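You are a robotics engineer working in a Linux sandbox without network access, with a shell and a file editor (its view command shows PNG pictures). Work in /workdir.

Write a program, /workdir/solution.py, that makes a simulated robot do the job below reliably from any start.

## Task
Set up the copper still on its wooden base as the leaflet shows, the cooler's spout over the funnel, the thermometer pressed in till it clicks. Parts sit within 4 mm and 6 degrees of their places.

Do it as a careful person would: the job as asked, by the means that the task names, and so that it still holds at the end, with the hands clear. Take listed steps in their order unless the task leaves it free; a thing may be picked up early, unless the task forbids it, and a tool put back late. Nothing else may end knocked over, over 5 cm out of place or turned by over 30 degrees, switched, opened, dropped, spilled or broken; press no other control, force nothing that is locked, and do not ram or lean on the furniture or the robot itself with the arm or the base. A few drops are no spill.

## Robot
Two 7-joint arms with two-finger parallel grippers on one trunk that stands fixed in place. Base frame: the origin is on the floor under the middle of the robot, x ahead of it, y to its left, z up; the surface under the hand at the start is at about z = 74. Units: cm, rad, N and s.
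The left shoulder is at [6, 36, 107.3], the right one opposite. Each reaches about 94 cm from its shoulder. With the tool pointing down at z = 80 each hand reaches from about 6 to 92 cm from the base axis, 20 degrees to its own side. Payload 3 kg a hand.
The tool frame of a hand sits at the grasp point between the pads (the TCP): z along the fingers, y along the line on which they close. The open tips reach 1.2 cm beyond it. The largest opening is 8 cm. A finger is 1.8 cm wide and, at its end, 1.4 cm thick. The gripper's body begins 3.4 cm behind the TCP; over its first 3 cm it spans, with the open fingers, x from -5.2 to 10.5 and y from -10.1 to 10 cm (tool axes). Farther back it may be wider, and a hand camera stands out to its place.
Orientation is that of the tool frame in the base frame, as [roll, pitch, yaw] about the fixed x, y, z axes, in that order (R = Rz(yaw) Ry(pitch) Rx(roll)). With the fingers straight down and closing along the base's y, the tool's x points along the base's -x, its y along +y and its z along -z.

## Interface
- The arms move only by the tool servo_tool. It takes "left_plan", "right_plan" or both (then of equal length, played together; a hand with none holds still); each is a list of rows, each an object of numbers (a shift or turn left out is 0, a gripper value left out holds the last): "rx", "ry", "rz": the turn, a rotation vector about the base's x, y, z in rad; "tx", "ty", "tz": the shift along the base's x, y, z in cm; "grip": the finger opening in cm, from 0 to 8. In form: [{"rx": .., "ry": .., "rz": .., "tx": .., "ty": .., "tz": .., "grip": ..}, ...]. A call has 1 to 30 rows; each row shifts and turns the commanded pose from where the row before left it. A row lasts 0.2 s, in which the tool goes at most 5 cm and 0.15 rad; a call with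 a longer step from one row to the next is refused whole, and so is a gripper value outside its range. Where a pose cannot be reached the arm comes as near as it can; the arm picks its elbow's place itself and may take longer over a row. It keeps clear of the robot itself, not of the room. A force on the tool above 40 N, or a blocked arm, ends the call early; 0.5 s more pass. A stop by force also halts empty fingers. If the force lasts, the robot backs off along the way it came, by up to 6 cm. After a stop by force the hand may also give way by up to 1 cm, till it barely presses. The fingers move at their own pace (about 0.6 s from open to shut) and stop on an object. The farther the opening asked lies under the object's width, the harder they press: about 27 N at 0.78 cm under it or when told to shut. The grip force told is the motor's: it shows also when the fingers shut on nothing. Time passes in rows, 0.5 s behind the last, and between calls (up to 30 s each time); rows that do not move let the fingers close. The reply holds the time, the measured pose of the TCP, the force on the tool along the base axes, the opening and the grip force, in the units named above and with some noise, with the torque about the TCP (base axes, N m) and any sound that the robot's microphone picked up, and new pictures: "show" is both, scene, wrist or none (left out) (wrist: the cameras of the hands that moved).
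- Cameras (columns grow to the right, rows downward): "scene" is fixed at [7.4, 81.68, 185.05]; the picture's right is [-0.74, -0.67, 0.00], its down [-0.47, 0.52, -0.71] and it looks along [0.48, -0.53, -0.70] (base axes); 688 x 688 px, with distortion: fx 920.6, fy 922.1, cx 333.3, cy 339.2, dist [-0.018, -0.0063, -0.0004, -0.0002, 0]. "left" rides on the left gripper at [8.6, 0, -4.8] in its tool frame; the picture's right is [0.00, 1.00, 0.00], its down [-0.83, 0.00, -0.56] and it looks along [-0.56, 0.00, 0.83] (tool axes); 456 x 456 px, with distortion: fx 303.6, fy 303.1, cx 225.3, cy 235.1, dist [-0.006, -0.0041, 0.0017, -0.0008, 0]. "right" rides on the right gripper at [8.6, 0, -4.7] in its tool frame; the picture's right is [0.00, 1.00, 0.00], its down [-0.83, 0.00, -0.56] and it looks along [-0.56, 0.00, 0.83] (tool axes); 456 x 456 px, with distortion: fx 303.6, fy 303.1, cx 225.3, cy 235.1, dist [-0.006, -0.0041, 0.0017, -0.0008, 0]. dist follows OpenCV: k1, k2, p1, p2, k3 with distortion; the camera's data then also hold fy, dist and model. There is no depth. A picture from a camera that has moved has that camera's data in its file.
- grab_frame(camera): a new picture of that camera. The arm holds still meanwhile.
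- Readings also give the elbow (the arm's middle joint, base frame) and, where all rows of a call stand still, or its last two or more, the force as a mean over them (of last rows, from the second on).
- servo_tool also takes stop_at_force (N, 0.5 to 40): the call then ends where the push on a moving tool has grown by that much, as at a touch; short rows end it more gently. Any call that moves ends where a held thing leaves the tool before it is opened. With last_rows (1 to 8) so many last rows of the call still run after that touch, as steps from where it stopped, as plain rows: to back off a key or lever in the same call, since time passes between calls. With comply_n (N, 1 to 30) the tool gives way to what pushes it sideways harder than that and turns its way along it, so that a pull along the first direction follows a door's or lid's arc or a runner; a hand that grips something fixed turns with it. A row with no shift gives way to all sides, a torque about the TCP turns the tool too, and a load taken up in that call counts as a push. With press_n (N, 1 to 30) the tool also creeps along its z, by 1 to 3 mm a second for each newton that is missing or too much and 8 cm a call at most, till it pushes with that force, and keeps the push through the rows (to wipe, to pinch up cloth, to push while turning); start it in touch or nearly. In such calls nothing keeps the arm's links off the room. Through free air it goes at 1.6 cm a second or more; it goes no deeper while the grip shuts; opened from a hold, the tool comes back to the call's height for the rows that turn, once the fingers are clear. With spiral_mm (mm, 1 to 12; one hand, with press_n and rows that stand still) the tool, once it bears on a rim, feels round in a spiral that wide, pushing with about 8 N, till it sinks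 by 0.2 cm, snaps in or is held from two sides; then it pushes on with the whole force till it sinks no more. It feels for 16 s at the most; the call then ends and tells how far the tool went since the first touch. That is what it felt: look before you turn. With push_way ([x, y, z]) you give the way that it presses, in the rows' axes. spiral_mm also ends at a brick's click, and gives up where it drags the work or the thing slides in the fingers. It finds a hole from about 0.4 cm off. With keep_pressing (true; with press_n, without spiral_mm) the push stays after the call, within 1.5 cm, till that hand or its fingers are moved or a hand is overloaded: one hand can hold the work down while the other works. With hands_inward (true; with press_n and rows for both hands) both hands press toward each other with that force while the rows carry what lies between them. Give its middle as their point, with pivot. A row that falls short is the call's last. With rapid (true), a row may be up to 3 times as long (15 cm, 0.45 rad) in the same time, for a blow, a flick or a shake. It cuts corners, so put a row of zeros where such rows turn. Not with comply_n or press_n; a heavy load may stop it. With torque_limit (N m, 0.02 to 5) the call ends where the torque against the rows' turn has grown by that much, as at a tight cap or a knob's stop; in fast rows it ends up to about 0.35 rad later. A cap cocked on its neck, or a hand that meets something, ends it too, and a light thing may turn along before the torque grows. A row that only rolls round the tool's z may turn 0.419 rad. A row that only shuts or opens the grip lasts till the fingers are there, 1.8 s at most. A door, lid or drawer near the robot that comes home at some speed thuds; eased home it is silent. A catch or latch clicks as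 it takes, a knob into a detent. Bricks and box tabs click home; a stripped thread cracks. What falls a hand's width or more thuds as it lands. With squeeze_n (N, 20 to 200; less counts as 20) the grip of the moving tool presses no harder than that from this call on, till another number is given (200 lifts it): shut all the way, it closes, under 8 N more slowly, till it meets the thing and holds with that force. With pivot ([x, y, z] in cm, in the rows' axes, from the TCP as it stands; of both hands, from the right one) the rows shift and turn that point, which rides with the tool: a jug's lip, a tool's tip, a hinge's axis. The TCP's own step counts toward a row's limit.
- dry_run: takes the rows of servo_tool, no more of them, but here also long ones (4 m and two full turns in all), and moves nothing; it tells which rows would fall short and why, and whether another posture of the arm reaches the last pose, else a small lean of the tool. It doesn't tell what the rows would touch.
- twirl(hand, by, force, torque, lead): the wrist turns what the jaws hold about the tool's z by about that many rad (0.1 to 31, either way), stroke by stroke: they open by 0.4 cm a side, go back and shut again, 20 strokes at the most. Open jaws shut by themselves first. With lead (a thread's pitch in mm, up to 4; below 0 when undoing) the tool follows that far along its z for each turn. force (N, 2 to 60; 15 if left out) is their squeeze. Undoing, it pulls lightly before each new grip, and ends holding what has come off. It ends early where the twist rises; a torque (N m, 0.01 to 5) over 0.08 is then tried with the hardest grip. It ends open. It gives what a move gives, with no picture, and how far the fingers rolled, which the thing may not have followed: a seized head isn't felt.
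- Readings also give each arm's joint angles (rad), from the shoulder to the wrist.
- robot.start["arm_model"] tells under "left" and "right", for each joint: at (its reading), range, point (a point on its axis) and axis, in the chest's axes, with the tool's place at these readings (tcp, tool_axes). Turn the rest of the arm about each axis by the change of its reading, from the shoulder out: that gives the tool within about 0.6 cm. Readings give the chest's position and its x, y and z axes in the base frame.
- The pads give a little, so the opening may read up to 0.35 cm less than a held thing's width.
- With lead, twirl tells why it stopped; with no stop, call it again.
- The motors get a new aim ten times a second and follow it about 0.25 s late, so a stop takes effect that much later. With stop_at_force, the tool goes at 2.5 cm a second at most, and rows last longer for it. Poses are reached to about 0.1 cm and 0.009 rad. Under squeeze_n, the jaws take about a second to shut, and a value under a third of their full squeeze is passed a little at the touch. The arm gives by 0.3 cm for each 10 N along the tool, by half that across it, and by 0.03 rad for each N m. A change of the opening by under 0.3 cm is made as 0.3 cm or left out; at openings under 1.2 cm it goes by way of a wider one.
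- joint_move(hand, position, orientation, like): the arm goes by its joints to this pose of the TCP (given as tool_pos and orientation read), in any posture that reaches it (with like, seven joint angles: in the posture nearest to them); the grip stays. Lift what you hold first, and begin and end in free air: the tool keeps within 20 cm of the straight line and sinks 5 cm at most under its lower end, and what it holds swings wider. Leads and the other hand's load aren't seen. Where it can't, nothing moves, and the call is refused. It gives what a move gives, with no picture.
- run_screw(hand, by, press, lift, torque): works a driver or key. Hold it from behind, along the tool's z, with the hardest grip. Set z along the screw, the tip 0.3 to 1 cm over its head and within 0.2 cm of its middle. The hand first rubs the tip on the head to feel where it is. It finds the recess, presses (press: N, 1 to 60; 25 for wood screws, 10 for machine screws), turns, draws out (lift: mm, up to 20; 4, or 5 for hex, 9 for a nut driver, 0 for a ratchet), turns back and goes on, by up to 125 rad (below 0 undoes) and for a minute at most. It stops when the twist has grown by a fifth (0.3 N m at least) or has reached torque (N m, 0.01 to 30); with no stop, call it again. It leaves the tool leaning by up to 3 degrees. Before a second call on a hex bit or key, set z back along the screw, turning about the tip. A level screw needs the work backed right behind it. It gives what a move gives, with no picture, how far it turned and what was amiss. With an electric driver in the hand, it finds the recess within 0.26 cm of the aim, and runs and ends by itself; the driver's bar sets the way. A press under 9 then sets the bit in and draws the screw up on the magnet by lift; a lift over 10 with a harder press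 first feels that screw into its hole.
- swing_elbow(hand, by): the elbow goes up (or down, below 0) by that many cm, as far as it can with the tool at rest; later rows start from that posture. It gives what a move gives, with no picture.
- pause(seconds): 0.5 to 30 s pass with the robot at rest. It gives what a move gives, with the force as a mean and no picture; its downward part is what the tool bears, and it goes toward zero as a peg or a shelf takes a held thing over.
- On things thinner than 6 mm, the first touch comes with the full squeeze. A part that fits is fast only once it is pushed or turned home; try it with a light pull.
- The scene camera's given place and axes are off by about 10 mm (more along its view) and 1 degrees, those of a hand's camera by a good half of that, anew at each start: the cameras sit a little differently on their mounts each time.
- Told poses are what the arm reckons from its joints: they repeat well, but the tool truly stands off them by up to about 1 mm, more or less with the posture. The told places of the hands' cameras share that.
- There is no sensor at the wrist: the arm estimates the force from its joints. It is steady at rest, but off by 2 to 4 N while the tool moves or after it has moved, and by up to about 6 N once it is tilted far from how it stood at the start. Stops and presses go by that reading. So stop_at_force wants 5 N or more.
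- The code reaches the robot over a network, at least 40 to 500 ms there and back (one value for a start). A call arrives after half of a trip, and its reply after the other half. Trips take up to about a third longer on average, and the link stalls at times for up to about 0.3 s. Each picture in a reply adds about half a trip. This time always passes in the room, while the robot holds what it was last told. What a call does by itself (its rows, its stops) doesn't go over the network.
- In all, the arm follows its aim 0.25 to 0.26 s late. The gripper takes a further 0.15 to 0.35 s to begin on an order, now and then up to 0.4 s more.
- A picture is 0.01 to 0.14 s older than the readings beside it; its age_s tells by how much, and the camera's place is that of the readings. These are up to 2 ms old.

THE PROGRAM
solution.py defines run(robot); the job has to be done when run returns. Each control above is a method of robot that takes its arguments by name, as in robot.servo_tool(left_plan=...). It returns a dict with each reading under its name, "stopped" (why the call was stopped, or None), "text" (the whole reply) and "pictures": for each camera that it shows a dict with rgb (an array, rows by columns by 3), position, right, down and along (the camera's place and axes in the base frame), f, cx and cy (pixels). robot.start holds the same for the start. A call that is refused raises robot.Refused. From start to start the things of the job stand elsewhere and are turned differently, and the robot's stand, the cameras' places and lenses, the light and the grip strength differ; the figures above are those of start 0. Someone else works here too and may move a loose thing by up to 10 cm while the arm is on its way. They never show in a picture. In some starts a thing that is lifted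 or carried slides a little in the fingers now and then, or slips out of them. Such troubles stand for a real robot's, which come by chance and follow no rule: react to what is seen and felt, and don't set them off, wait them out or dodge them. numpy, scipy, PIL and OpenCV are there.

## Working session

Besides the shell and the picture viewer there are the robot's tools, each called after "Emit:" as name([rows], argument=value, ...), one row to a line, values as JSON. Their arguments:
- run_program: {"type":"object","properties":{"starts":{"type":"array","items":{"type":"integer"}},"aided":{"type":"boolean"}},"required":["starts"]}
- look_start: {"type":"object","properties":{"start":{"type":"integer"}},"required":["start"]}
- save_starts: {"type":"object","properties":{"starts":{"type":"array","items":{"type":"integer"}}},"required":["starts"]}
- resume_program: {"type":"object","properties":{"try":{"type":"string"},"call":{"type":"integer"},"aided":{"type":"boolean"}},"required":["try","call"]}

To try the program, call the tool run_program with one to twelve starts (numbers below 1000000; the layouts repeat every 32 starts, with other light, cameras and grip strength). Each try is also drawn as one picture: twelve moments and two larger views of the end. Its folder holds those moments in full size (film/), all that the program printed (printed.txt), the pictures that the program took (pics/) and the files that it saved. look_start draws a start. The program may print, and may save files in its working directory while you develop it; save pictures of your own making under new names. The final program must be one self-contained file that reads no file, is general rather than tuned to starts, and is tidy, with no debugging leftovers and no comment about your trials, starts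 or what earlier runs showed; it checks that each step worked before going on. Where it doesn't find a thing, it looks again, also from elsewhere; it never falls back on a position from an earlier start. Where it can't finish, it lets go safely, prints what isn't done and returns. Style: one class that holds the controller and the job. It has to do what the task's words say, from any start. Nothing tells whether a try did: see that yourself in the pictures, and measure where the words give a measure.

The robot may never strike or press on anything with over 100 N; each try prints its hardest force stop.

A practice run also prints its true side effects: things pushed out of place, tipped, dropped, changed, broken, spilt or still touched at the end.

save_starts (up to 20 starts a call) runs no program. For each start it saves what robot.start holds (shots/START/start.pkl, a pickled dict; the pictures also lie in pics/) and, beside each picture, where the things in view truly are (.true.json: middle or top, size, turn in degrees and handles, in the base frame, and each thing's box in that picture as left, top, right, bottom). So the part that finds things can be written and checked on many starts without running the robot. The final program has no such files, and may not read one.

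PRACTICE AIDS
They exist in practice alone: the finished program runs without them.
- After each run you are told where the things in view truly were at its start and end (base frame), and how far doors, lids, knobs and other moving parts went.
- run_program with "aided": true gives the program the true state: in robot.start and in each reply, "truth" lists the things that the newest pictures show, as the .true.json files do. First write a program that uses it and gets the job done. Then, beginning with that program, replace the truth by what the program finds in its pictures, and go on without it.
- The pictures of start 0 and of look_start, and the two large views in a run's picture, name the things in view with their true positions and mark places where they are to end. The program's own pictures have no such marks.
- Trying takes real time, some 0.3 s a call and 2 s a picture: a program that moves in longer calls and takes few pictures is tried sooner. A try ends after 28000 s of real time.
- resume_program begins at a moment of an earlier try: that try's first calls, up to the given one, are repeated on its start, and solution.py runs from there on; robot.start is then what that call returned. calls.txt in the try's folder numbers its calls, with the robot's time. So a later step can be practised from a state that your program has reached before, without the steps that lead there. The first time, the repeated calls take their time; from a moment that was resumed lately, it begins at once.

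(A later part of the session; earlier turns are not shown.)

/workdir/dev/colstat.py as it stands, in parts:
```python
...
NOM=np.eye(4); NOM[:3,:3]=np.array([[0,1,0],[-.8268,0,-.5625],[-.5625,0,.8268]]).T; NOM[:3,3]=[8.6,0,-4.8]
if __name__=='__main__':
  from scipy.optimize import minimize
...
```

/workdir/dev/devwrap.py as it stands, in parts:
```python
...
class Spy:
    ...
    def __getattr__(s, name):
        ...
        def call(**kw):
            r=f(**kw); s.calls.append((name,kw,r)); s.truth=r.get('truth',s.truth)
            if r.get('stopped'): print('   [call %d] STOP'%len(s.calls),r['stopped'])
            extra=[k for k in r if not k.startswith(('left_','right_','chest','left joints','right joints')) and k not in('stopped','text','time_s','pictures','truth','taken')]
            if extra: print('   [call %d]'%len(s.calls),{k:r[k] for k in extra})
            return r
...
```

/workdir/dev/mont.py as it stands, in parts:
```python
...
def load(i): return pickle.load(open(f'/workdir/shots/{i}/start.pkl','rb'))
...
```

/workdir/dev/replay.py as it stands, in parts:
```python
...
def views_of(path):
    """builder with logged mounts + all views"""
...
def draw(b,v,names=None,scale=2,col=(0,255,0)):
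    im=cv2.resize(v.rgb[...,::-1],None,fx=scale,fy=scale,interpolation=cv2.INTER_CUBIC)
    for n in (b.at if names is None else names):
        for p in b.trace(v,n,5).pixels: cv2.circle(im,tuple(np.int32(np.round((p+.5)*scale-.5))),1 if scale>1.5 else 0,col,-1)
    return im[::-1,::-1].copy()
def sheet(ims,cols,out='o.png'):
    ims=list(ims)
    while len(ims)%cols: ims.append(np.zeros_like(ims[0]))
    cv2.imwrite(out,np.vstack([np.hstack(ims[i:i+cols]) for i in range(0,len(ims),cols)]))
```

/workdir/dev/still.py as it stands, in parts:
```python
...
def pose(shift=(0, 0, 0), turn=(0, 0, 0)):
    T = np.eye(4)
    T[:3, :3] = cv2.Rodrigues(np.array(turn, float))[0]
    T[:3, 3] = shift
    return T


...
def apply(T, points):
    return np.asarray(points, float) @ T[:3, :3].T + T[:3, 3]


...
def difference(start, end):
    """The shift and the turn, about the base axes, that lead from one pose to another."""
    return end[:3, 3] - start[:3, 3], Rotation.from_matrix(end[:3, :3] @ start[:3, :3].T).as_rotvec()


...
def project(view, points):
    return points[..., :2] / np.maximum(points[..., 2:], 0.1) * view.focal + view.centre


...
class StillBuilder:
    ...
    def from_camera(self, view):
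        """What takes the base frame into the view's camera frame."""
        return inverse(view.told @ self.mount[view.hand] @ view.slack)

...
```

```bash
cd /workdir/dev && sed -i "s/'truth','taken')/'truth','taken','stops so far')/" devwrap.py; grep -v "^   \[call [0-9]*\] {'stops so far': '[^']*'}$" ../runs/008_start3/printed.txt | cut -c1-220 | head -130
```

```text
== burner left cost 1.5 call 28
  confirm 30 burner [60.54 28.37 -0.  ] y-0.0 l0.0 d [ 0.09 -0.01  0.  ] e0.92 c0.56 n143
  confirm 33 burner [60.53 28.38  0.  ] y-0.0 l0.0 d [-0.01  0.01  0.  ] e0.69 c0.66 n223
  feel 37 w4.71 d [0.05 0.02 0.  ] [-0.39  0.32 -0.07] e0.65 n202
  side 40
   [call 41] {'right hand out of reach, approached as far as the arm can': 'row 3 (row 3: the arm would meet the other arm; short by 1.2 cm and 0.07 rad)'}
  side 42
  feel 43 w4.71 d [ 0.02 -0.03 -0.03] [ 0.35  0.1  -0.02] e0.74 n203 ('base', array([0.04, 0.02, 0.  ]))
  feel 45 w4.71 d [-0.02 -0.04 -0.05] [ 0.03  0.13 -0.12] e0.74 n203 ('base', array([-0.01,  0.01,  0.  ]))
   [call 47] STOP stopped in row 10 (left hand): the force on the tool changed by as much as was asked; the commanded pose now lies on the row's line, as far along as the tool got
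   [call 47] {'stopped in row 10 (left hand)': "the force on the tool changed by as much as was asked; the commanded pose now lies on the row's line, as far along as the tool got"}
  contact [ 0.04 -0.09  0.18] F [ 0.4 -0.7  0.4] in [-7.41  3.04  1.98]
  confirm 54 burner [81.53 11.85  1.98] y-50.0 l0.0 d [-0.05  0.09  0.  ] e0.76 c0.50 n125
== stove left cost 0.1 call 54
  confirm 57 stove [72.16 28.86 -0.  ] y22.6 l0.0 d [ 0.03 -0.05 -0.  ] e0.70 c0.78 n779
  confirm 60 stove [72.15 28.87 -0.  ] y22.6 l0.0 d [-0.01  0.01  0.  ] e0.69 c0.75 n785
  feel 64 w0.42 d [ 0.05  0.11 -0.  ] [ 0.27 -0.23  0.51] e0.71 n795
  side 67
   [call 68] {'right hand out of reach, approached as far as the arm can': 'row 5 (row 5: the arm would meet the other arm; short by 2.1 cm and 0.14 rad)'}
  side 69
  feel 70 w0.42 d [-0.   -0.01 -0.  ] [ 0.1   0.19 -0.05] e0.75 n777 ('base', array([-0.05,  0.01,  0.  ]))
  feel 72 w0.42 d [ 0.01  0.02 -0.04] [ 0.08 -0.01  0.08] e0.74 n778 ('base', array([-0.01, -0.02,  0.  ]))
   [call 74] STOP stopped in row 9 (left hand): the force on the tool changed by as much as was asked; the commanded pose now lies on the row's line, as far along as the tool got
   [call 74] {'stopped in row 9 (left hand)': "the force on the tool changed by as much as was asked; the commanded pose now lies on the row's line, as far along as the tool got"}
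  contact [0.02 0.05 0.18] F [-1.7  1.2 -0.4] in [-7.55  3.02  1.98]
  confirm 81 stove [81.51 11.92  1.98] y30.5 l0.0 d [0.   0.04 0.  ] e0.73 c0.24 n755
== pot left cost 1.6 call 81
  confirm 84 pot [93.78 28.46 -0.  ] y-0.0 l0.0 d [0.2  0.02 0.  ] e0.63 c0.66 n281
  confirm 87 pot [93.6  28.47 -0.  ] y0.0 l0.0 d [-0.19  0.01 -0.  ] e0.57 c0.66 n324
  feel 91 w4.90 d [0.01 0.   0.07] [-0.04 -0.8   0.06] e0.58 n300
  side 94
  side 96
  feel 97 w4.90 d [0.06 0.02 0.05] [ 0.32 -0.39  0.05] e0.65 n320 ('stove', array([ 0.06,  0.  , -0.  ]))
  feel 99 w4.90 d [ 0.01 -0.02 -0.06] [ 0.09 -0.15  0.03] e0.65 n318 ('stove', array([0.01, 0.01, 0.  ]))
   [call 101] STOP stopped in row 12 (left hand): the force on the tool changed by as much as was asked; the commanded pose now lies on the row's line, as far along as the tool got
   [call 101] {'stopped in row 12 (left hand)': "the force on the tool changed by as much as was asked; the commanded pose now lies on the row's line, as far along as the tool got"}
  contact [ 0.03  0.1  -0.03] F [-0.8  0.9  1.3] in [0.08 0.07 5.37]
   [call 105] STOP stopped in row 6 (left hand): the force on the tool passed its limit at 51 N (the readings are from after the stop) (hand on the other arm); the commanded pose is now the measured one
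   [call 105] {'stops so far': '1, the hardest at 51 N', 'stopped in row 6 (left hand)': 'the force on the tool passed its limit at 51 N (the readings are from after the stop) (hand on the other arm); the commanded pose 
  confirm 108 pot [81.49 12.06  7.35] y-19.8 l0.0 d [-0.13  0.02 -0.  ] e0.59 c0.67 n357
== sieve left cost 0.4 call 108
  confirm 111 sieve [60.52 39.47 -0.  ] y-0.0 l0.0 d [-0.   -0.03 -0.  ] e0.77 c0.72 n200
  confirm 114 sieve [60.45 39.44 -0.  ] y-0.0 l0.0 d [-0.07 -0.03  0.  ] e0.71 c0.66 n268
  feel 118 w1.10 d [ 0.14 -0.07  0.04] [-0.54 -1.03 -0.02] e0.22 n226
  side 121
   [call 122] {'right hand out of reach, approached as far as the arm can': 'row 4 (row 4: the arm would meet the other arm; short by 1.4 cm and 0.087 rad)', 'stops so far': '1, the hardest at 51 N'}
  side 123
  feel 124 w1.10 d [ 0.04 -0.08 -0.  ] [-0.63  0.18 -0.03] e0.24 n223 ('pot', array([-0.07, -0.05, -0.  ]))
  feel 126 w1.10 d [0.06 0.01 0.04] [-0.16 -0.48  0.1 ] e0.23 n219 ('pot', array([ 0.01, -0.03, -0.  ]))
   [call 128] STOP stopped in row 8 (left hand): the force on the tool changed by as much as was asked; the commanded pose now lies on the row's line, as far along as the tool got
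   [call 128] {'stops so far': '1, the hardest at 51 N', 'stopped in row 8 (left hand)': "the force on the tool changed by as much as was asked; the commanded pose now lies on the row's line, as far along as the tool got
  contact [-0.22 -0.59  4.13] F [-0.2 -0.1  1.9] in [-0.01 -0.62  9.73]
  confirm 135 sieve [81.52 11.71 17.08] y-0.5 l0.0 d [ 0.31  0.32 -0.  ] e0.22 c0.42 n199
== dome left cost 0.2 call 135
  confirm 138 dome [77.45 43.03  0.  ] y-0.0 l0.0 d [-0.01 -0.02  0.  ] e0.94 c0.70 n193
  confirm 141 dome [77.4  43.02  0.  ] y-0.0 l0.0 d [-0.05 -0.01  0.  ] e0.82 c0.75 n291
  feel 145 w2.28 d [ 0.01 -0.01  0.1 ] [ 0.16 -0.35  0.03] e0.77 n240
  side 148
   [call 149] {'right hand out of reach, approached as far as the arm can': 'row 4 (row 4: the arm would meet the other arm; short by 0.5 cm and 0.035 rad)', 'stops so far': '1, the hardest at 51 N'}
  side 150
  feel 151 w2.28 d [ 0.03 -0.02 -0.04] [ 0.29  0.55 -0.14] e0.73 n239 ('pot', array([-0.09, -0.02, -0.  ]))
  feel 153 w2.28 d [-0.02  0.    0.01] [-0.07 -0.09 -0.07] e0.75 n240 ('pot', array([ 0., -0., -0.]))
   [call 154] {'left hand out of reach, approached as far as the arm can': 'row 1 (row 1: the arm would meet the other arm; short by 2.1 cm and 0.052 rad)', 'stops so far': '1, the hardest at 51 N'}
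   [call 155] STOP stopped in row 3 (left hand): the force on the tool changed by as much as was asked (hand on the other arm); the commanded pose now lies on the row's line, as far along as the tool got
   [call 155] {'stops so far': '1, the hardest at 51 N', 'stopped in row 3 (left hand)': "the force on the tool changed by as much as was asked (hand on the other arm); the commanded pose now lies on the row's line, as f
  contact [0.27 0.59 4.27] F [ -9.6 -13.6 -17.1] in [ 0.05  0.64 12.87]
  confirm 162 dome [81.38 12.28 20.21] y-29.3 l0.0 d [-0.23 -0.27 -0.  ] e0.69 c0.66 n194
== flask left cost 1.7 call 162
  confirm 165 flask [59.56 12.04  0.  ] y0.0 l0.0 d [ 0.22 -0.09 -0.  ] e0.95 c0.69 n113
  confirm 168 flask [59.51 12.07  0.  ] y0.0 l0.0 d [-0.05  0.03  0.  ] e0.86 c0.76 n169
  feel 172 w2.13 d [-0.04 -0.01  0.01] [ 0.82  2.41 -0.06] e0.57 n146
  side 175
   [call 176] {'right hand out of reach, approached as far as the arm can': 'row 5 (row 5: the arm would meet the other arm; short by 1.8 cm and 0.122 rad)', 'stops so far': '1, the hardest at 51 N'}
  side 177
  feel 178 w2.13 d [ 0.01 -0.02 -0.01] [ 0.1  -0.33  0.1 ] e0.64 n138 ('base', array([0.07, 0.04, 0.  ]))
   [call 179] {'left hand out of reach, approached as far as the arm can': 'row 1 (row 1: the arm would meet the other arm; short by 0.4 cm and 0.0 rad)', 'stops so far': '1, the hardest at 51 N'}
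  feel 180 w2.13 d [-0.02 -0.08 -0.08] [-0.77  0.38  0.1 ] e0.66 n139 ('base', array([0.01, 0.  , 0.  ]))
   [call 181] {'left hand out of reach, approached as far as the arm can': 'row 1 (row 1: the arm would meet the other arm; short by 0.6 cm and 0.017 rad)', 'stops so far': '1, the hardest at 51 N'}
  contact [-0.13 -0.16  2.26] F [0. 0. 0.] in [ 7.66 -5.63  4.06]
  confirm 189 flask [72.65 -3.51  4.06] y50.4 l0.0 d [-0.33 -0.21  0.  ] e0.20 c0.43 n117
== funnel right cost 0.3 call 189
  confirm 192 funnel [62.37 -2.08  1.9 ] y-106.2 l0.0 d [-0.01 -0.06  0.  ] e0.97 c0.51 n174
  confirm 195 funnel [62.36 -2.05  1.9 ] y-106.2 l0.0 d [-0.01  0.03 -0.  ] e0.61 c0.46 n270
  feel 199 w3.72 d [ 0.17  0.03 -0.01] [-0.22 -1.3  -0.22] e0.63 n265
  side 202
   [call 203] {'left hand out of reach, approached as far as the arm can': 'row 5 (row 5: the arm would meet the other arm; short by 1.5 cm and 0.105 rad)', 'stops so far': '1, the hardest at 51 N'}
  side 204
  feel 205 w3.72 d [0.01 0.02 0.02] [-0.19 -0.02  0.05] e0.64 n266 ('flask', array([-0.02, -0.04, -0.  ]))
  feel 207 w3.72 d [-0.01 -0.04 -0.  ] [ 0.04 -0.04  0.02] e0.66 n266 ('flask', array([-0.03, -0.06,  0.  ]))
  contact [-0.02  0.    1.1 ] F [ 0.1 -1.3  0.3] in [-0.01  0.02  4.5 ]
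  confirm 216 funnel [72.25 -3.16  8.57] y-129.6 l0.0 d [-0.33  0.45 -0.  ] e0.16 c0.17 n179
== cooler right cost 0.4 call 216
  confirm 219 cooler [ 84.   -18.06  -0.  ] y-73.1 l0.0 d [-0.12  0.11  0.  ] e0.81 c0.25 n344
  confirm 222 cooler [ 84.11 -18.02   0.  ] y-73.0 l0.0 d [0.12 0.04 0.  ] e0.77 c0.68 n398
  feel 226 w0.38 d [ 0.14 -0.05 -0.  ] [-0.33 -0.11 -0.8 ] e0.53 n397
   [call 228] STOP stopped in row 16 (left hand): the force on the tool passed its limit at 43 N (the readings are from after the stop); the commanded pose is now the measured one
   [call 228] {'stops so far': '2, the hardest at 51 N', 'stopped in row 16 (left hand)': 'the force on the tool passed its limit at 43 N (the readings are from after the stop); the commanded pose is now the measured one
  side 229
  side 231
  feel 232 w0.38 d [ 0.09 -0.15 -0.04] [-0.85 -0.19 -1.5 ] e0.42 n387 ('base', array([-0.02, -0.05, -0.  ]))
  feel 234 w0.38 d [-0.02 -0.11  0.02] [-0.33 -0.17 -1.51] e0.53 n393 ('base', array([-0.06, -0.03,  0.  ]))
   [call 236] STOP stopped in row 11 (right hand): the force on the tool changed by as much as was asked; the commanded pose now lies on the row's line, as far along as the tool got
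   [call 236] {'stops so far': '2, the hardest at 51 N', 'stopped in row 11 (right hand)': "the force on the tool changed by as much as was asked; the commanded pose now lies on the row's line, as far along as the tool g
  contact [-0.05 -0.07  0.12] F [-0.8  2.   1.4] in [7.57 2.94 9.54]
  confirm 243 cooler [81.53 -3.28  9.54] y-87.7 l0.0 d [ 0.   -0.02 -0.  ] e0.78 c0.31 n332
== coil right cost 0.5 call 243
  confirm 246 coil [ 82.68 -32.     0.  ] y-95.1 l0.0 d [ 0.71 -0.07  0.  ] e0.54 c0.60 n586
  confirm 249 coil [ 82.62 -31.99   0.  ] y-98.4 l0.0 d [-0.06  0.    0.  ] e0.45 c0.61 n861
  feel 253 w2.24 d [ 0.02 -0.08  0.05] [-0.72 -0.67  0.1 ] e0.41 n864
   [call 254] {'right hand out of reach, approached as far as the arm can': 'row 16 (row 16: joint 1 at its end (1 is at the shoulder); short by 1.3 cm and 0.017 rad)', 'stops so far': '2, the hardest at 51 N'}
  side 256
   [call 257] {'left hand out of reach, approached as far as the arm can': 'row 7 (row 7: the arm would meet the other arm; short by 0.4 cm and 0.035 rad)', 'stops so far': '2, the hardest at 51 N'}
  side 258
  feel 259 w2.24 d [-0.12 -0.02  0.  ] [-0.41  1.29  0.08] e0.37 n828 ('cooler', array([-0.04, -0.01, -0.  ]))
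   [call 260] {'right hand out of reach, approached as far as the arm can': 'row 1 (row 1: the arm would meet the other arm; short by 1.5 cm and 0.035 rad)', 'stops so far': '2, the hardest at 51 N'}
  feel 261 w2.24 d [ 0.02 -0.03  0.02] [-0.3   0.11 -0.11] e0.39 n834 ('cooler', array([ 0., -0., -0.]))
   [call 262] {'right hand out of reach, approached as far as the arm can': 'row 1 (row 1: joint 1 at its end (1 is at the shoulder); short by 3.6 cm and 0.07 rad)', 'stops so far': '2, the hardest at 51 N'}
  contact [ 0.69 -2.31 10.61] F [0.6 0.1 1. ] in [ 2.34  0.57 10.91]
   [call 269] {'right hand out of reach, approached as far as the arm can': 'row 1 (row 1: joint 1 at its end (1 is at the shoulder); short by 1.2 cm and 0.0 rad)', 'stops so far': '2, the hardest at 51 N'}
  confirm 272 coil [82.03 -5.75 20.45] y-80.5 l0.0 d [-0.16 -0.15  0.  ] e0.26 c0.46 n894
== pipe right cost 2.7 call 272
   [call 274] {'right hand out of reach, approached as far as the arm can': 'row 1 (row 1: joint 1 at its end (1 is at the shoulder); short by 1.2 cm and 0.0 rad)', 'stops so far': '2, the hardest at 51 N'}
  confirm 275 pipe [ 67.03 -25.99   1.6 ] y-76.1 l0.0 d [0.05 0.05 0.  ] e0.00 c0.00 n0
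  confirm 278 pipe [ 67.04 -26.06   1.6 ] y-76.4 l0.0 d [ 0.02 -0.07  0.  ] e0.81 c0.70 n307
  feel 282 w1.10 d [-0.06 -0.03  0.09] [-1.08  0.16 -0.53] e0.85 n258
   [call 283] {'right hand out of reach, approached as far as the arm can': 'row 21 (row 21: joint 1 at its end (1 is at the shoulder); short by 2.0 cm and 0.017 rad)', 'stops so far': '2, the hardest at 51 N'}
  side 285
  side 287
  feel 288 w1.10 d [ 0.04  0.11 -0.01] [ 0.34 -0.19 -0.23] e0.79 n253 ('dome', array([-0.02, -0.08, -0.  ]))
   [call 289] {'right hand out of reach, approached as far as the arm can': 'row 1 (row 1: joint 1 at its end (1 is at the shoulder); short by 3.3 cm and 0.017 rad)', 'stops so far': '2, the hardest at 51 N'}
```

View /workdir/runs/008_start3/film.png

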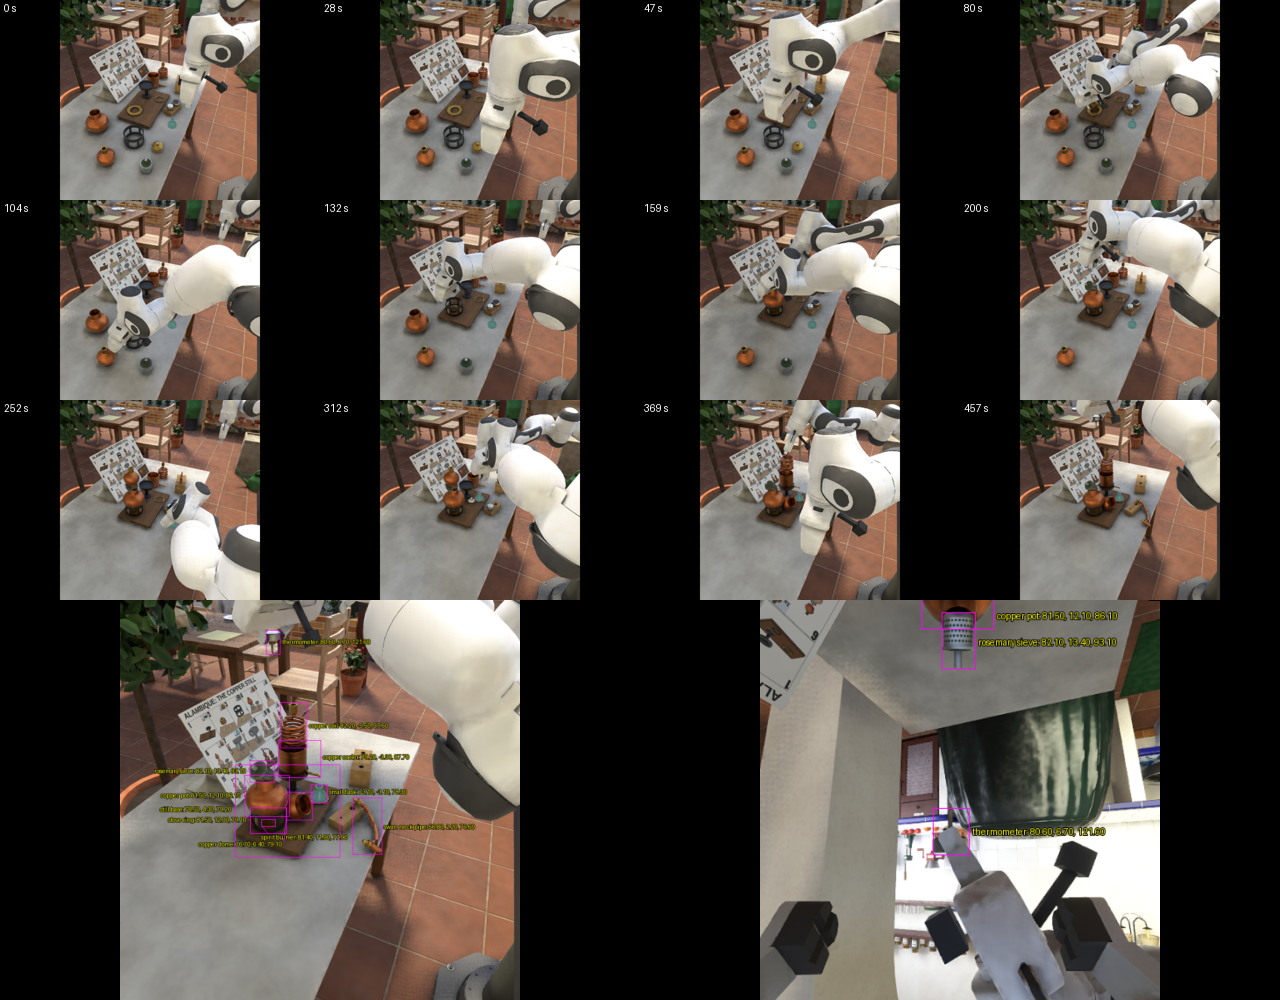

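```bash
cd /workdir/dev && cat > show.py <<'EOF'
from replay import *
def noted(path):
    b,V,log=views_of(path); V={v.call:v for v in V}
    N={}
    for c,at,m,h in log['notes']: N[c]=(at,m,h)
    return b,V,N,log
if __name__=='__main__':
    b,V,N,log=noted(sys.argv[1]); cols=int(sys.argv[2]); ims=[]
    for item in eval(sys.argv[3]):
        if isinstance(item,int): item=(item,)
        c=item[0]; v=V[c]; b.at,b.mount=dict(N[c][0]),dict(N[c][1]); S=int(sys.argv[4]) if len(sys.argv)>4 else 456
        names=None if len(sys.argv)<6 else []
        if len(item)>1:
            p=455-project(v,apply(b.from_camera(v)@b.at[item[1]],(0,0,item[2]))); r=item[3]
            k=4; im=draw(b,v,names,scale=k); im=cv2.getRectSubPix(im,(2*r*k,2*r*k),tuple((p+.5)*k))
        else: im=draw(b,v,names,scale=2)
        im=cv2.resize(im,(S,S),interpolation=cv2.INTER_AREA); cv2.putText(im,f"{c} {v.hand} {N[c][2] or ''}",(5,18),0,0.55,(0,255,255),1); ims.append(im)
    sheet(ims,cols)
EOF
python3 show.py ../runs/008_start3 4 "[(40,'burner',0,80),(48,'burner',2,80),(94,'pot',1,120),(102,'pot',1,120),(121,'sieve',1,90),(129,'sieve',1,90),124,126,(148,'dome',1,90),(175,'flask',0,90),(202,'funnel',0,70),(256,'coil',4,120)]" 480
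python3 - <<'EOF'
import pickle,numpy as np
np.set_printoptions(suppress=True,precision=2,linewidth=200)
L=pickle.load(open('/workdir/runs/008_start3/log.pkl','rb'))
for h in('left','right'): print(h,[j['range'] for j in L['start']['arm_model'][h]['joints']] if 'joints' in L['start']['arm_model'][h] else L['start']['arm_model'][h])
for k,(n,kw,r) in enumerate(L['calls']):
    if n=='servo_tool' and 'right_plan' in kw and len(kw['right_plan'])>8 and k<284: print(k+1,np.array(r['right_joint angles']),np.array(r['right_tool_pos']),np.array(r['right_elbow']))
EOF
```

```text
left {'at': [0.19583, -0.19897, 0.11414, 2.41728, 0.0274, 0.92118, 0.29077], 'range': [[-2.86234, 2.86234], [-1.72788, 1.72788], [-2.86234, 2.86234], [0.10472, 3.03687], [-2.86234, 2.86234], [-0.57596, 3.12414], [-3.64774, 2.07694]], 'point': [[6.0, 36.0, 0.0], [6.0, 36.0, 0.0], [-0.13, 37.22, 30.98], [7.57, 34.73, 32.6], [41.6, 24.31, 15.97], [41.6, 24.31, 15.97], [50.04, 21.79, 5.28]], 'axis': [[0.0, 0.0, -1.0], [0.1945, 0.9809, 0.0], [0.1939, -0.0385, -0.9803], [0.3027, 0.9528, 0.0225], [-0.7635, 0.2283, 0.6041], [0.2869, 0.9579, 0.0006], [-0.001, -0.0003, 1.0]], 'slides': [False, False, False, False, False, False, False], 'tcp': [50.05, 21.79, -4.72], 'tool_axes': [[-1.0, 0.0002, -0.001], [0.0002, 1.0, 0.0003], [0.001, 0.0003, -1.0]]}
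right {'at': [0.10105, -0.10681, 0.09739, 2.14693, 0.01204, 1.10095, 0.19268], 'range': [[-2.86234, 2.86234], [-1.72788, 1.72788], [-2.86234, 2.86234], [0.10472, 3.03687], [-2.86234, 2.86234], [-0.57596, 3.12414], [-3.64774, 2.07694]], 'point': [[6.0, -36.0, 0.0], [6.0, -36.0, 0.0], [2.65, -36.34, 31.42], [10.69, -34.72, 32.3], [47.94, -27.35, 22.27], [47.94, -27.35, 22.27], [56.58, -25.66, 11.57]], 'axis': [[0.0, 0.0, 1.0], [-0.1009, 0.9949, 0.0], [-0.1061, -0.0108, 0.9943], [-0.1966, 0.9804, -0.0104], [0.8752, 0.1707, -0.4527], [-0.1913, 0.9815, 0.0004], [0.0, 0.0004, -1.0]], 'slides': [False, False, False, False, False, False, False], 'tcp': [56.58, -25.66, 1.57], 'tool_axes': [[-1.0, 0.0002, 0.0], [0.0002, 1.0, 0.0004], [0.0, 0.0004, -1.0]]}
5 [ 0.26  0.86  0.3   1.06 -0.24  1.25 -0.56] [75.64 -3.37 97.06] [ 33.49 -26.2  122.  ]
39 [ 0.15  0.81  0.32  1.56  0.88  0.43 -1.64] [75.73 -2.96 87.05] [ 33.61 -29.1  123.31]
55 [ 0.33 -0.38 -0.46  2.51 -0.2   0.98  0.01] [ 47.94 -42.09 103.97] [  2.7  -41.   139.42]
66 [ 0.44  0.79 -0.04  1.53  1.2   0.57 -1.76] [75.58 -2.8  86.91] [ 31.8  -24.3  123.63]
82 [ 0.73 -0.5  -0.83  2.5  -0.42  1.03  0.19] [ 48.02 -41.98 104.01] [  2.4  -47.4  137.71]
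93 [ 0.83  0.78 -0.59  1.55  1.46  0.84 -1.73] [75.68 -2.76 92.84] [ 27.62 -19.   124.9 ]
109 [ 2.03  0.64 -2.24  2.48  0.55  1.14 -0.58] [ 47.45 -40.88 105.94] [  5.2 -19.8 135.6]
120 [ 2.71 -0.84 -2.13  1.66 -0.17  0.47 -0.86] [ 75.41  -3.28 101.75] [ 32.98 -40.82 125.09]
136 [ 0.98 -0.68 -1.03  2.48 -0.63  1.14  0.36] [ 47.95 -41.92 104.09] [  2.61 -53.6  134.61]
147 [ 2.6  -1.09 -1.88  1.59 -0.7   0.59 -0.54] [ 75.72  -2.45 102.54] [ 35.1  -44.29 119.48]
163 [ 1.16 -0.91 -1.14  2.45 -0.84  1.3   0.5 ] [ 47.95 -42.01 103.82] [  3.71 -59.91 129.39]
174 [ 2.07 -1.46 -1.86  2.03 -1.28  0.55 -0.46] [ 67.02 -17.94  86.8 ] [ 28.08 -60.   108.3 ]
209 [ 2.79 -1.5  -1.69  1.34 -1.49  1.4   0.45] [72.46 -3.56 85.42] [ 38.49 -39.1  108.6 ]
227 [ 2.86 -1.31 -1.81  1.13 -1.42  1.21  0.66] [82.27 -7.03 94.77] [ 38.1  -36.99 113.41]
236 [ 2.85 -1.37 -1.83  1.13 -1.43  1.16  0.6 ] [82.37 -6.92 91.27] [ 38.3  -37.21 111.59]
254 [ 2.85 -1.35 -1.54  1.11 -1.57  1.35  0.52] [ 81.74  -4.63 104.71] [ 37.8  -36.71 114.61]
263 [ 2.79 -1.39 -1.5   1.15 -1.53  1.29  0.47] [ 82.46  -6.45 104.64] [ 37.9  -39.   113.61]
264 [ 2.79 -1.39 -1.5   1.15 -1.53  1.29  0.47] [ 82.46  -6.45 104.64] [ 37.9  -39.   113.61]
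274 [ 2.86 -1.33 -1.54  1.1  -1.55  1.36  0.51] [ 81.73  -4.81 105.81] [ 37.69 -36.61 115.11]
276 [ 1.95 -1.38 -1.8   2.16 -1.95  0.78 -0.62] [ 66.76 -25.11  87.29] [ 25.   -62.2  111.41]
283 [ 2.86 -1.09 -1.63  1.19 -1.49  1.21 -0.63] [ 79.37  -0.36 116.68] [ 35.51 -36.02 121.4 ]
```

View /workdir/dev/o.png

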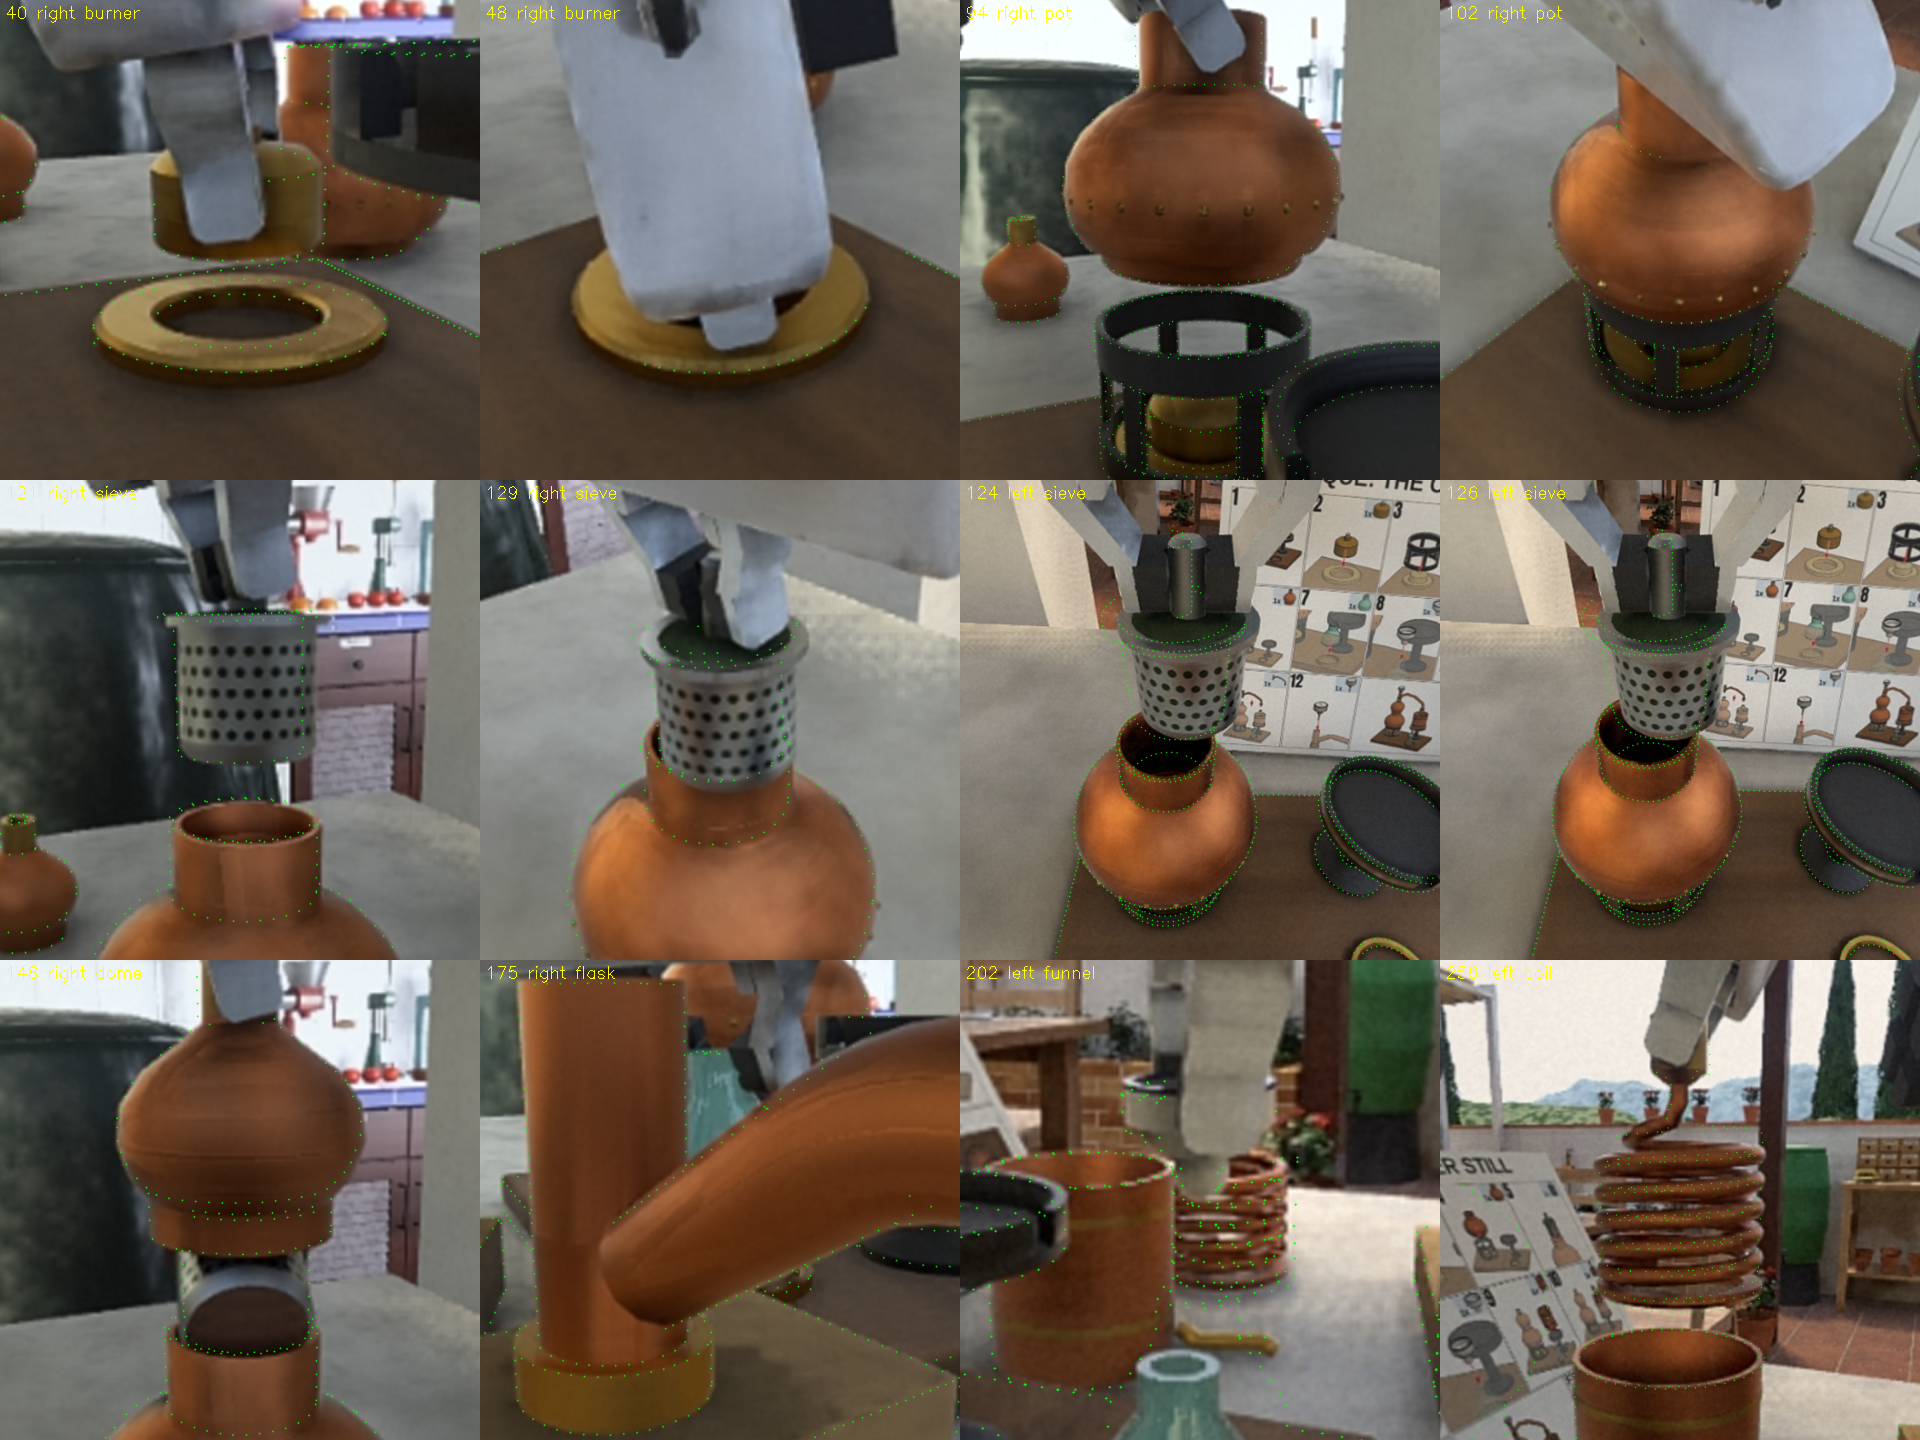

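```bash
cd /workdir/dev && python3 - <<'EOF'
from replay import *
L=pickle.load(open('/workdir/runs/008_start3/log.pkl','rb'))
def tool(r,h):
    T=pose(r[h+'_tool_pos']); T[:3,:3]=Rotation.from_euler('xyz',r[h+'_orientation']).as_matrix(); return T
h='left'; aim=tool(L['start'],h); last=aim
for k,(n,kw,r) in enumerate(L['calls'][:135]):
    if n=='servo_tool' and h+'_plan' in kw:
        a0=aim
        for row in kw[h+'_plan']:
            R=pose(turn=[row.get(c,0) for c in('rx','ry','rz')])[:3,:3]; aim=aim.copy(); aim[:3,:3]=R@aim[:3,:3]; aim[:3,3]+=[row.get(c,0) for c in('tx','ty','tz')]
        T=tool(r,h); s,t=difference(aim,T)
        if k>26: print(k+1,len(kw[h+'_plan']),'cmd',difference(a0,aim)[0],'res',s,np.degrees(t),'F',np.array(r[h+'_force']),'q',np.array(r[h+'_joint angles'])[[0,2,4]],'STOP' if r['stopped'] else '')
        if r['stopped']: aim=T
EOF
```

```text
28 5 cmd [-13.04   5.98   0.13] res [-0.05 -0.02 -0.13] [ 0.09 -0.   -0.32] F [ 1.3 -0.8 -0.1] q [ 0.05 -0.19 -0.08] 
29 7 cmd [ 11.69 -13.89 -18.76] res [-0.06 -0.01 -0.14] [ 0.04  0.32 -0.06] F [ 0.6 -0.7 -1.2] q [ 0.27 -0.12 -0.12] 
31 3 cmd [ 0.84  0.26 -5.44] res [ 0.04  0.04 -0.13] [-0.07  0.28 -0.08] F [ 0.9 -0.2  0. ] q [ 0.25 -0.11 -0.11] 
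32 5 cmd [ 0.   0.  -3.5] res [ 0.03  0.03 -0.14] [-0.03  0.17 -0.08] F [1.6 0.  0.8] q [ 0.25 -0.11 -0.11] 
34 2 cmd [-0.01  0.01  0.  ] res [ 0.03  0.02 -0.15] [-0.03  0.17 -0.08] F [1.5 0.  0.8] q [ 0.25 -0.11 -0.11] 
35 1 cmd [0. 0. 0.] res [ 0.04  0.01 -0.15] [-0.03  0.17 -0.08] F [ 1.6 -0.1  0.9] q [ 0.25 -0.11 -0.11] 
36 4 cmd [0. 0. 3.] res [ 0.    0.02 -0.17] [-0.03  0.17 -0.08] F [ 0.3 -0.2 -0.7] q [ 0.26 -0.11 -0.11] 
38 16 cmd [ 20.95 -16.55   1.8 ] res [ 0.01 -0.04 -0.11] [ 0.34 -0.02  0.14] F [1.9 0.  0.1] q [ 0.2   0.16 -0.15] 
44 2 cmd [ 0.02  0.06 -0.97] res [-0.    0.02 -0.12] [ 0.29  0.17 -0.1 ] F [0.7 1.2 1.3] q [ 0.11  0.3  -0.31] 
46 2 cmd [-0.    0.05 -0.65] res [ 0.06  0.03 -0.1 ] [-0.07  0.2  -0.29] F [1.3 0.5 0.8] q [ 0.05  0.38 -0.41] 
47 16 cmd [ 0.    0.   -2.95] res [ 0.05 -0.09  1.68] [-0.02  0.17 -0.28] F [ 1.7 -0.2  1.2] q [ 0.    0.47 -0.53] STOP
50 1 cmd [0. 0. 0.] res [-0.04  0.14 -0.03] [-0.05  0.03 -0.01] F [ 1.7 -0.2  1.2] q [ 0.    0.47 -0.53] 
51 7 cmd [-0.73  0.42  8.43] res [-0.04  0.13  0.01] [-0.05  0.03 -0.01] F [1.8 0.4 2.4] q [-0.04  0.51 -0.49] 
52 1 cmd [0. 0. 0.] res [-0.05  0.11  0.  ] [-0.05  0.03 -0.01] F [1.9 0.3 2.2] q [-0.04  0.51 -0.49] 
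56 7 cmd [-8.92 21.19  1.91] res [-0.04  0.1  -0.04] [ 0.01 -0.23  0.07] F [ 0.2 -0.3  0.9] q [-0.42  0.47 -0.4 ] 
58 3 cmd [ 0.84 -0.15 -5.44] res [-0.03  0.08 -0.03] [0.04 0.05 0.35] F [0.4 0.  1.7] q [-0.36  0.41 -0.46] 
59 5 cmd [ 0.   0.  -3.5] res [-0.01  0.09 -0.04] [0.04 0.05 0.35] F [ 0.6 -0.5  0.7] q [-0.33  0.37 -0.48] 
61 2 cmd [-0.01  0.01  0.  ] res [ 0.    0.08 -0.02] [0.04 0.05 0.36] F [ 0.7 -0.5  0.7] q [-0.33  0.37 -0.48] 
62 1 cmd [0. 0. 0.] res [-0.01  0.08 -0.02] [-0.08  0.07  0.29] F [ 0.6 -0.4  0.9] q [-0.33  0.37 -0.48] 
63 4 cmd [0. 0. 3.] res [-0.05  0.07 -0.04] [0.22 0.15 0.39] F [ 1.7 -0.5 -0.9] q [-0.35  0.39 -0.46] 
65 13 cmd [  8.79 -16.99   1.91] res [-0.07  0.09 -0.16] [0.29 0.04 0.04] F [ 2.1 -0.2 -4.3] q [ 0.01  0.35 -0.44] 
71 2 cmd [-0.05  0.02 -1.  ] res [-0.01  0.07 -0.01] [ 0.16 -0.11  0.04] F [ 1.4 -0.4 -2.8] q [-0.07  0.48 -0.59] 
73 2 cmd [-0.01 -0.03 -0.67] res [ 0.04  0.08 -0.05] [ 0.24 -0.12  0.12] F [ 2.5 -0.5 -1.7] q [-0.09  0.51 -0.62] 
74 16 cmd [ 0.    0.   -2.95] res [0.01 0.03 1.7 ] [ 0.24 -0.01  0.12] F [ 0.8  0.7 -2.1] q [-0.15  0.61 -0.75] STOP
77 1 cmd [0. 0. 0.] res [-0.04  0.07  0.02] [0. 0. 0.] F [ 0.5  0.6 -0.2] q [-0.15  0.61 -0.75] 
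78 7 cmd [-0.79  0.03  8.44] res [-0.01  0.02  0.01] [0. 0. 0.] F [ 0.9 -0.7  0.7] q [-0.19  0.66 -0.68] 
79 1 cmd [0. 0. 0.] res [-0.02  0.01  0.  ] [0. 0. 0.] F [ 0.8 -0.7  0.7] q [-0.19  0.66 -0.68] 
83 5 cmd [10.24 12.07  1.11] res [-0.03  0.11  0.01] [-0.08  0.06 -0.08] F [ 1.4 -0.9  0.8] q [-0.28  0.56 -0.86] 
85 3 cmd [ 2.86  0.02 -4.74] res [-0.    0.06  0.01] [ 0.03 -0.   -0.07] F [ 0.3 -0.8  1.6] q [-0.18  0.54 -0.82] 
86 5 cmd [ 0.   0.  -3.5] res [-0.    0.05  0.  ] [-0.08  0.   -0.14] F [-0.8 -0.4  1.8] q [-0.16  0.52 -0.81] 
88 2 cmd [-0.19  0.01 -0.  ] res [-0.03  0.08  0.  ] [ 0.03 -0.   -0.07] F [-0.5 -0.1  1.1] q [-0.17  0.51 -0.82] 
89 1 cmd [0. 0. 0.] res [-0.04  0.04  0.  ] [ 0.08 -0.11 -0.04] F [-0.8 -0.5  1.4] q [-0.16  0.51 -0.82] 
90 4 cmd [0. 0. 3.] res [ 0.01  0.08 -0.04] [-0.02  0.   -0.1 ] F [ 0.3  0.1 -1.9] q [-0.18  0.52 -0.81] 
92 11 cmd [-12.   -16.55   7.61] res [-0.01  0.05  0.01] [-0.12  0.23  0.2 ] F [ 0.1 -0.3  0.4] q [-0.26  0.69 -0.92] 
98 2 cmd [ 0.06  0.03 -1.05] res [ 0.07  0.45 -0.2 ] [-0.49  0.21 -0.13] F [ 3.7  4.4 -3.5] q [-0.27  0.68 -0.92] 
100 2 cmd [ 0.01  0.05 -0.64] res [-0.03  0.01 -0.  ] [ 0.07 -0.23 -0.  ] F [-0.1  0.  -0.1] q [-0.25  0.67 -0.93] 
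101 17 cmd [ 0.   0.  -3.1] res [0.02 0.09 1.47] [ 0.01 -0.09  0.05] F [-0.9  0.9  1.2] q [-0.23  0.64 -0.94] STOP
104 1 cmd [0. 0. 0.] res [ 0.02 -0.01  0.01] [-0.04 -0.11 -0.  ] F [-0.5  0.8  2.8] q [-0.23  0.64 -0.94] 
105 7 cmd [-2.42  0.91  7.78] res [ 1.84  0.69 -3.88] [ 4.68 -0.68  3.38] F [1.1 2.7 0.3] q [-0.21  0.6  -0.93] STOP
106 1 cmd [0. 0. 0.] res [-0.22 -0.35  0.03] [-1.87  0.65 -1.32] F [1.5 0.6 0.6] q [-0.24  0.64 -0.9 ] 
110 14 cmd [-21.77  25.8   -5.13] res [-0.16 -0.43  0.01] [-2.2   0.06 -0.74] F [0.2 1.9 2.2] q [-1.    0.87 -0.53] 
112 3 cmd [ 1.18 -0.03 -5.36] res [-0.17 -0.41  0.  ] [-2.2   0.18 -0.74] F [ 1.4 -0.6  0.6] q [-0.78  0.61 -0.73] 
113 5 cmd [ 0.   0.  -3.5] res [-0.18 -0.4  -0.03] [-2.2   0.17 -0.63] F [ 1.6 -0.3 -0.4] q [-0.68  0.49 -0.85] 
115 2 cmd [-0.07 -0.03  0.  ] res [-0.21 -0.41 -0.06] [-2.2   0.18 -0.74] F [ 1.6  0.3 -0.6] q [-0.68  0.49 -0.85] 
116 1 cmd [0. 0. 0.] res [-0.2  -0.41 -0.04] [-2.15  0.18 -0.73] F [1.6 0.5 0. ] q [-0.68  0.48 -0.85] 
117 4 cmd [0. 0. 3.] res [-0.2  -0.42 -0.04] [-2.2   0.18 -0.74] F [ 0.6  1.3 -0.4] q [-0.77  0.6  -0.76] 
119 18 cmd [ 20.8  -27.78  16.57] res [-0.22 -0.35  0.  ] [-2.1   0.19 -0.82] F [ 1.2  0.7 -0.3] q [-0.14  0.72 -0.62] 
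125 2 cmd [-0.13 -0.04 -1.  ] res [-0.24 -0.3   0.04] [-2.46 -0.16 -0.8 ] F [-0.2 -1.8  0.2] q [-0.23  0.88 -0.79] 
127 2 cmd [-0.01 -0.05 -0.73] res [-0.25 -0.34  0.06] [-2.11  0.04 -0.7 ] F [ 0.5  0.3 -0.7] q [-0.27  0.99 -0.91] 
128 30 cmd [ 0.    0.   -5.91] res [-0.22 -0.36  5.05] [-2.11  0.04 -0.7 ] F [0.3 0.2 1.2] q [-0.31  1.08 -1.02] STOP
131 1 cmd [0. 0. 0.] res [-0.01 -0.02  0.  ] [0. 0. 0.] F [0.  0.  0.5] q [-0.31  1.08 -1.02] 
132 7 cmd [-1.05  0.27  8.38] res [ 0.08  0.1  -0.05] [0.11 0.52 0.84] F [ 5.6  0.9 -1.7] q [-0.31  1.12 -0.93] 
133 1 cmd [0. 0. 0.] res [ 0.07  0.11 -0.07] [-0.17  0.69  0.78] F [ 4.9  0.  -0.8] q [-0.32  1.15 -0.95] 
```

```bash
cd /workdir/dev && python3 show.py ../runs/008_start3 3 "[(121,'sieve',3,50),(114,'sieve',4,110),(204,'funnel',1,50),(256,'coil',5,85),(285,'pipe',4,130),(287,'pipe',4,130),(313,'thermometer',2,50),(249,'coil',6,140),(94,'pot',3,85)]" 620 x
```

```text
(no output)
```

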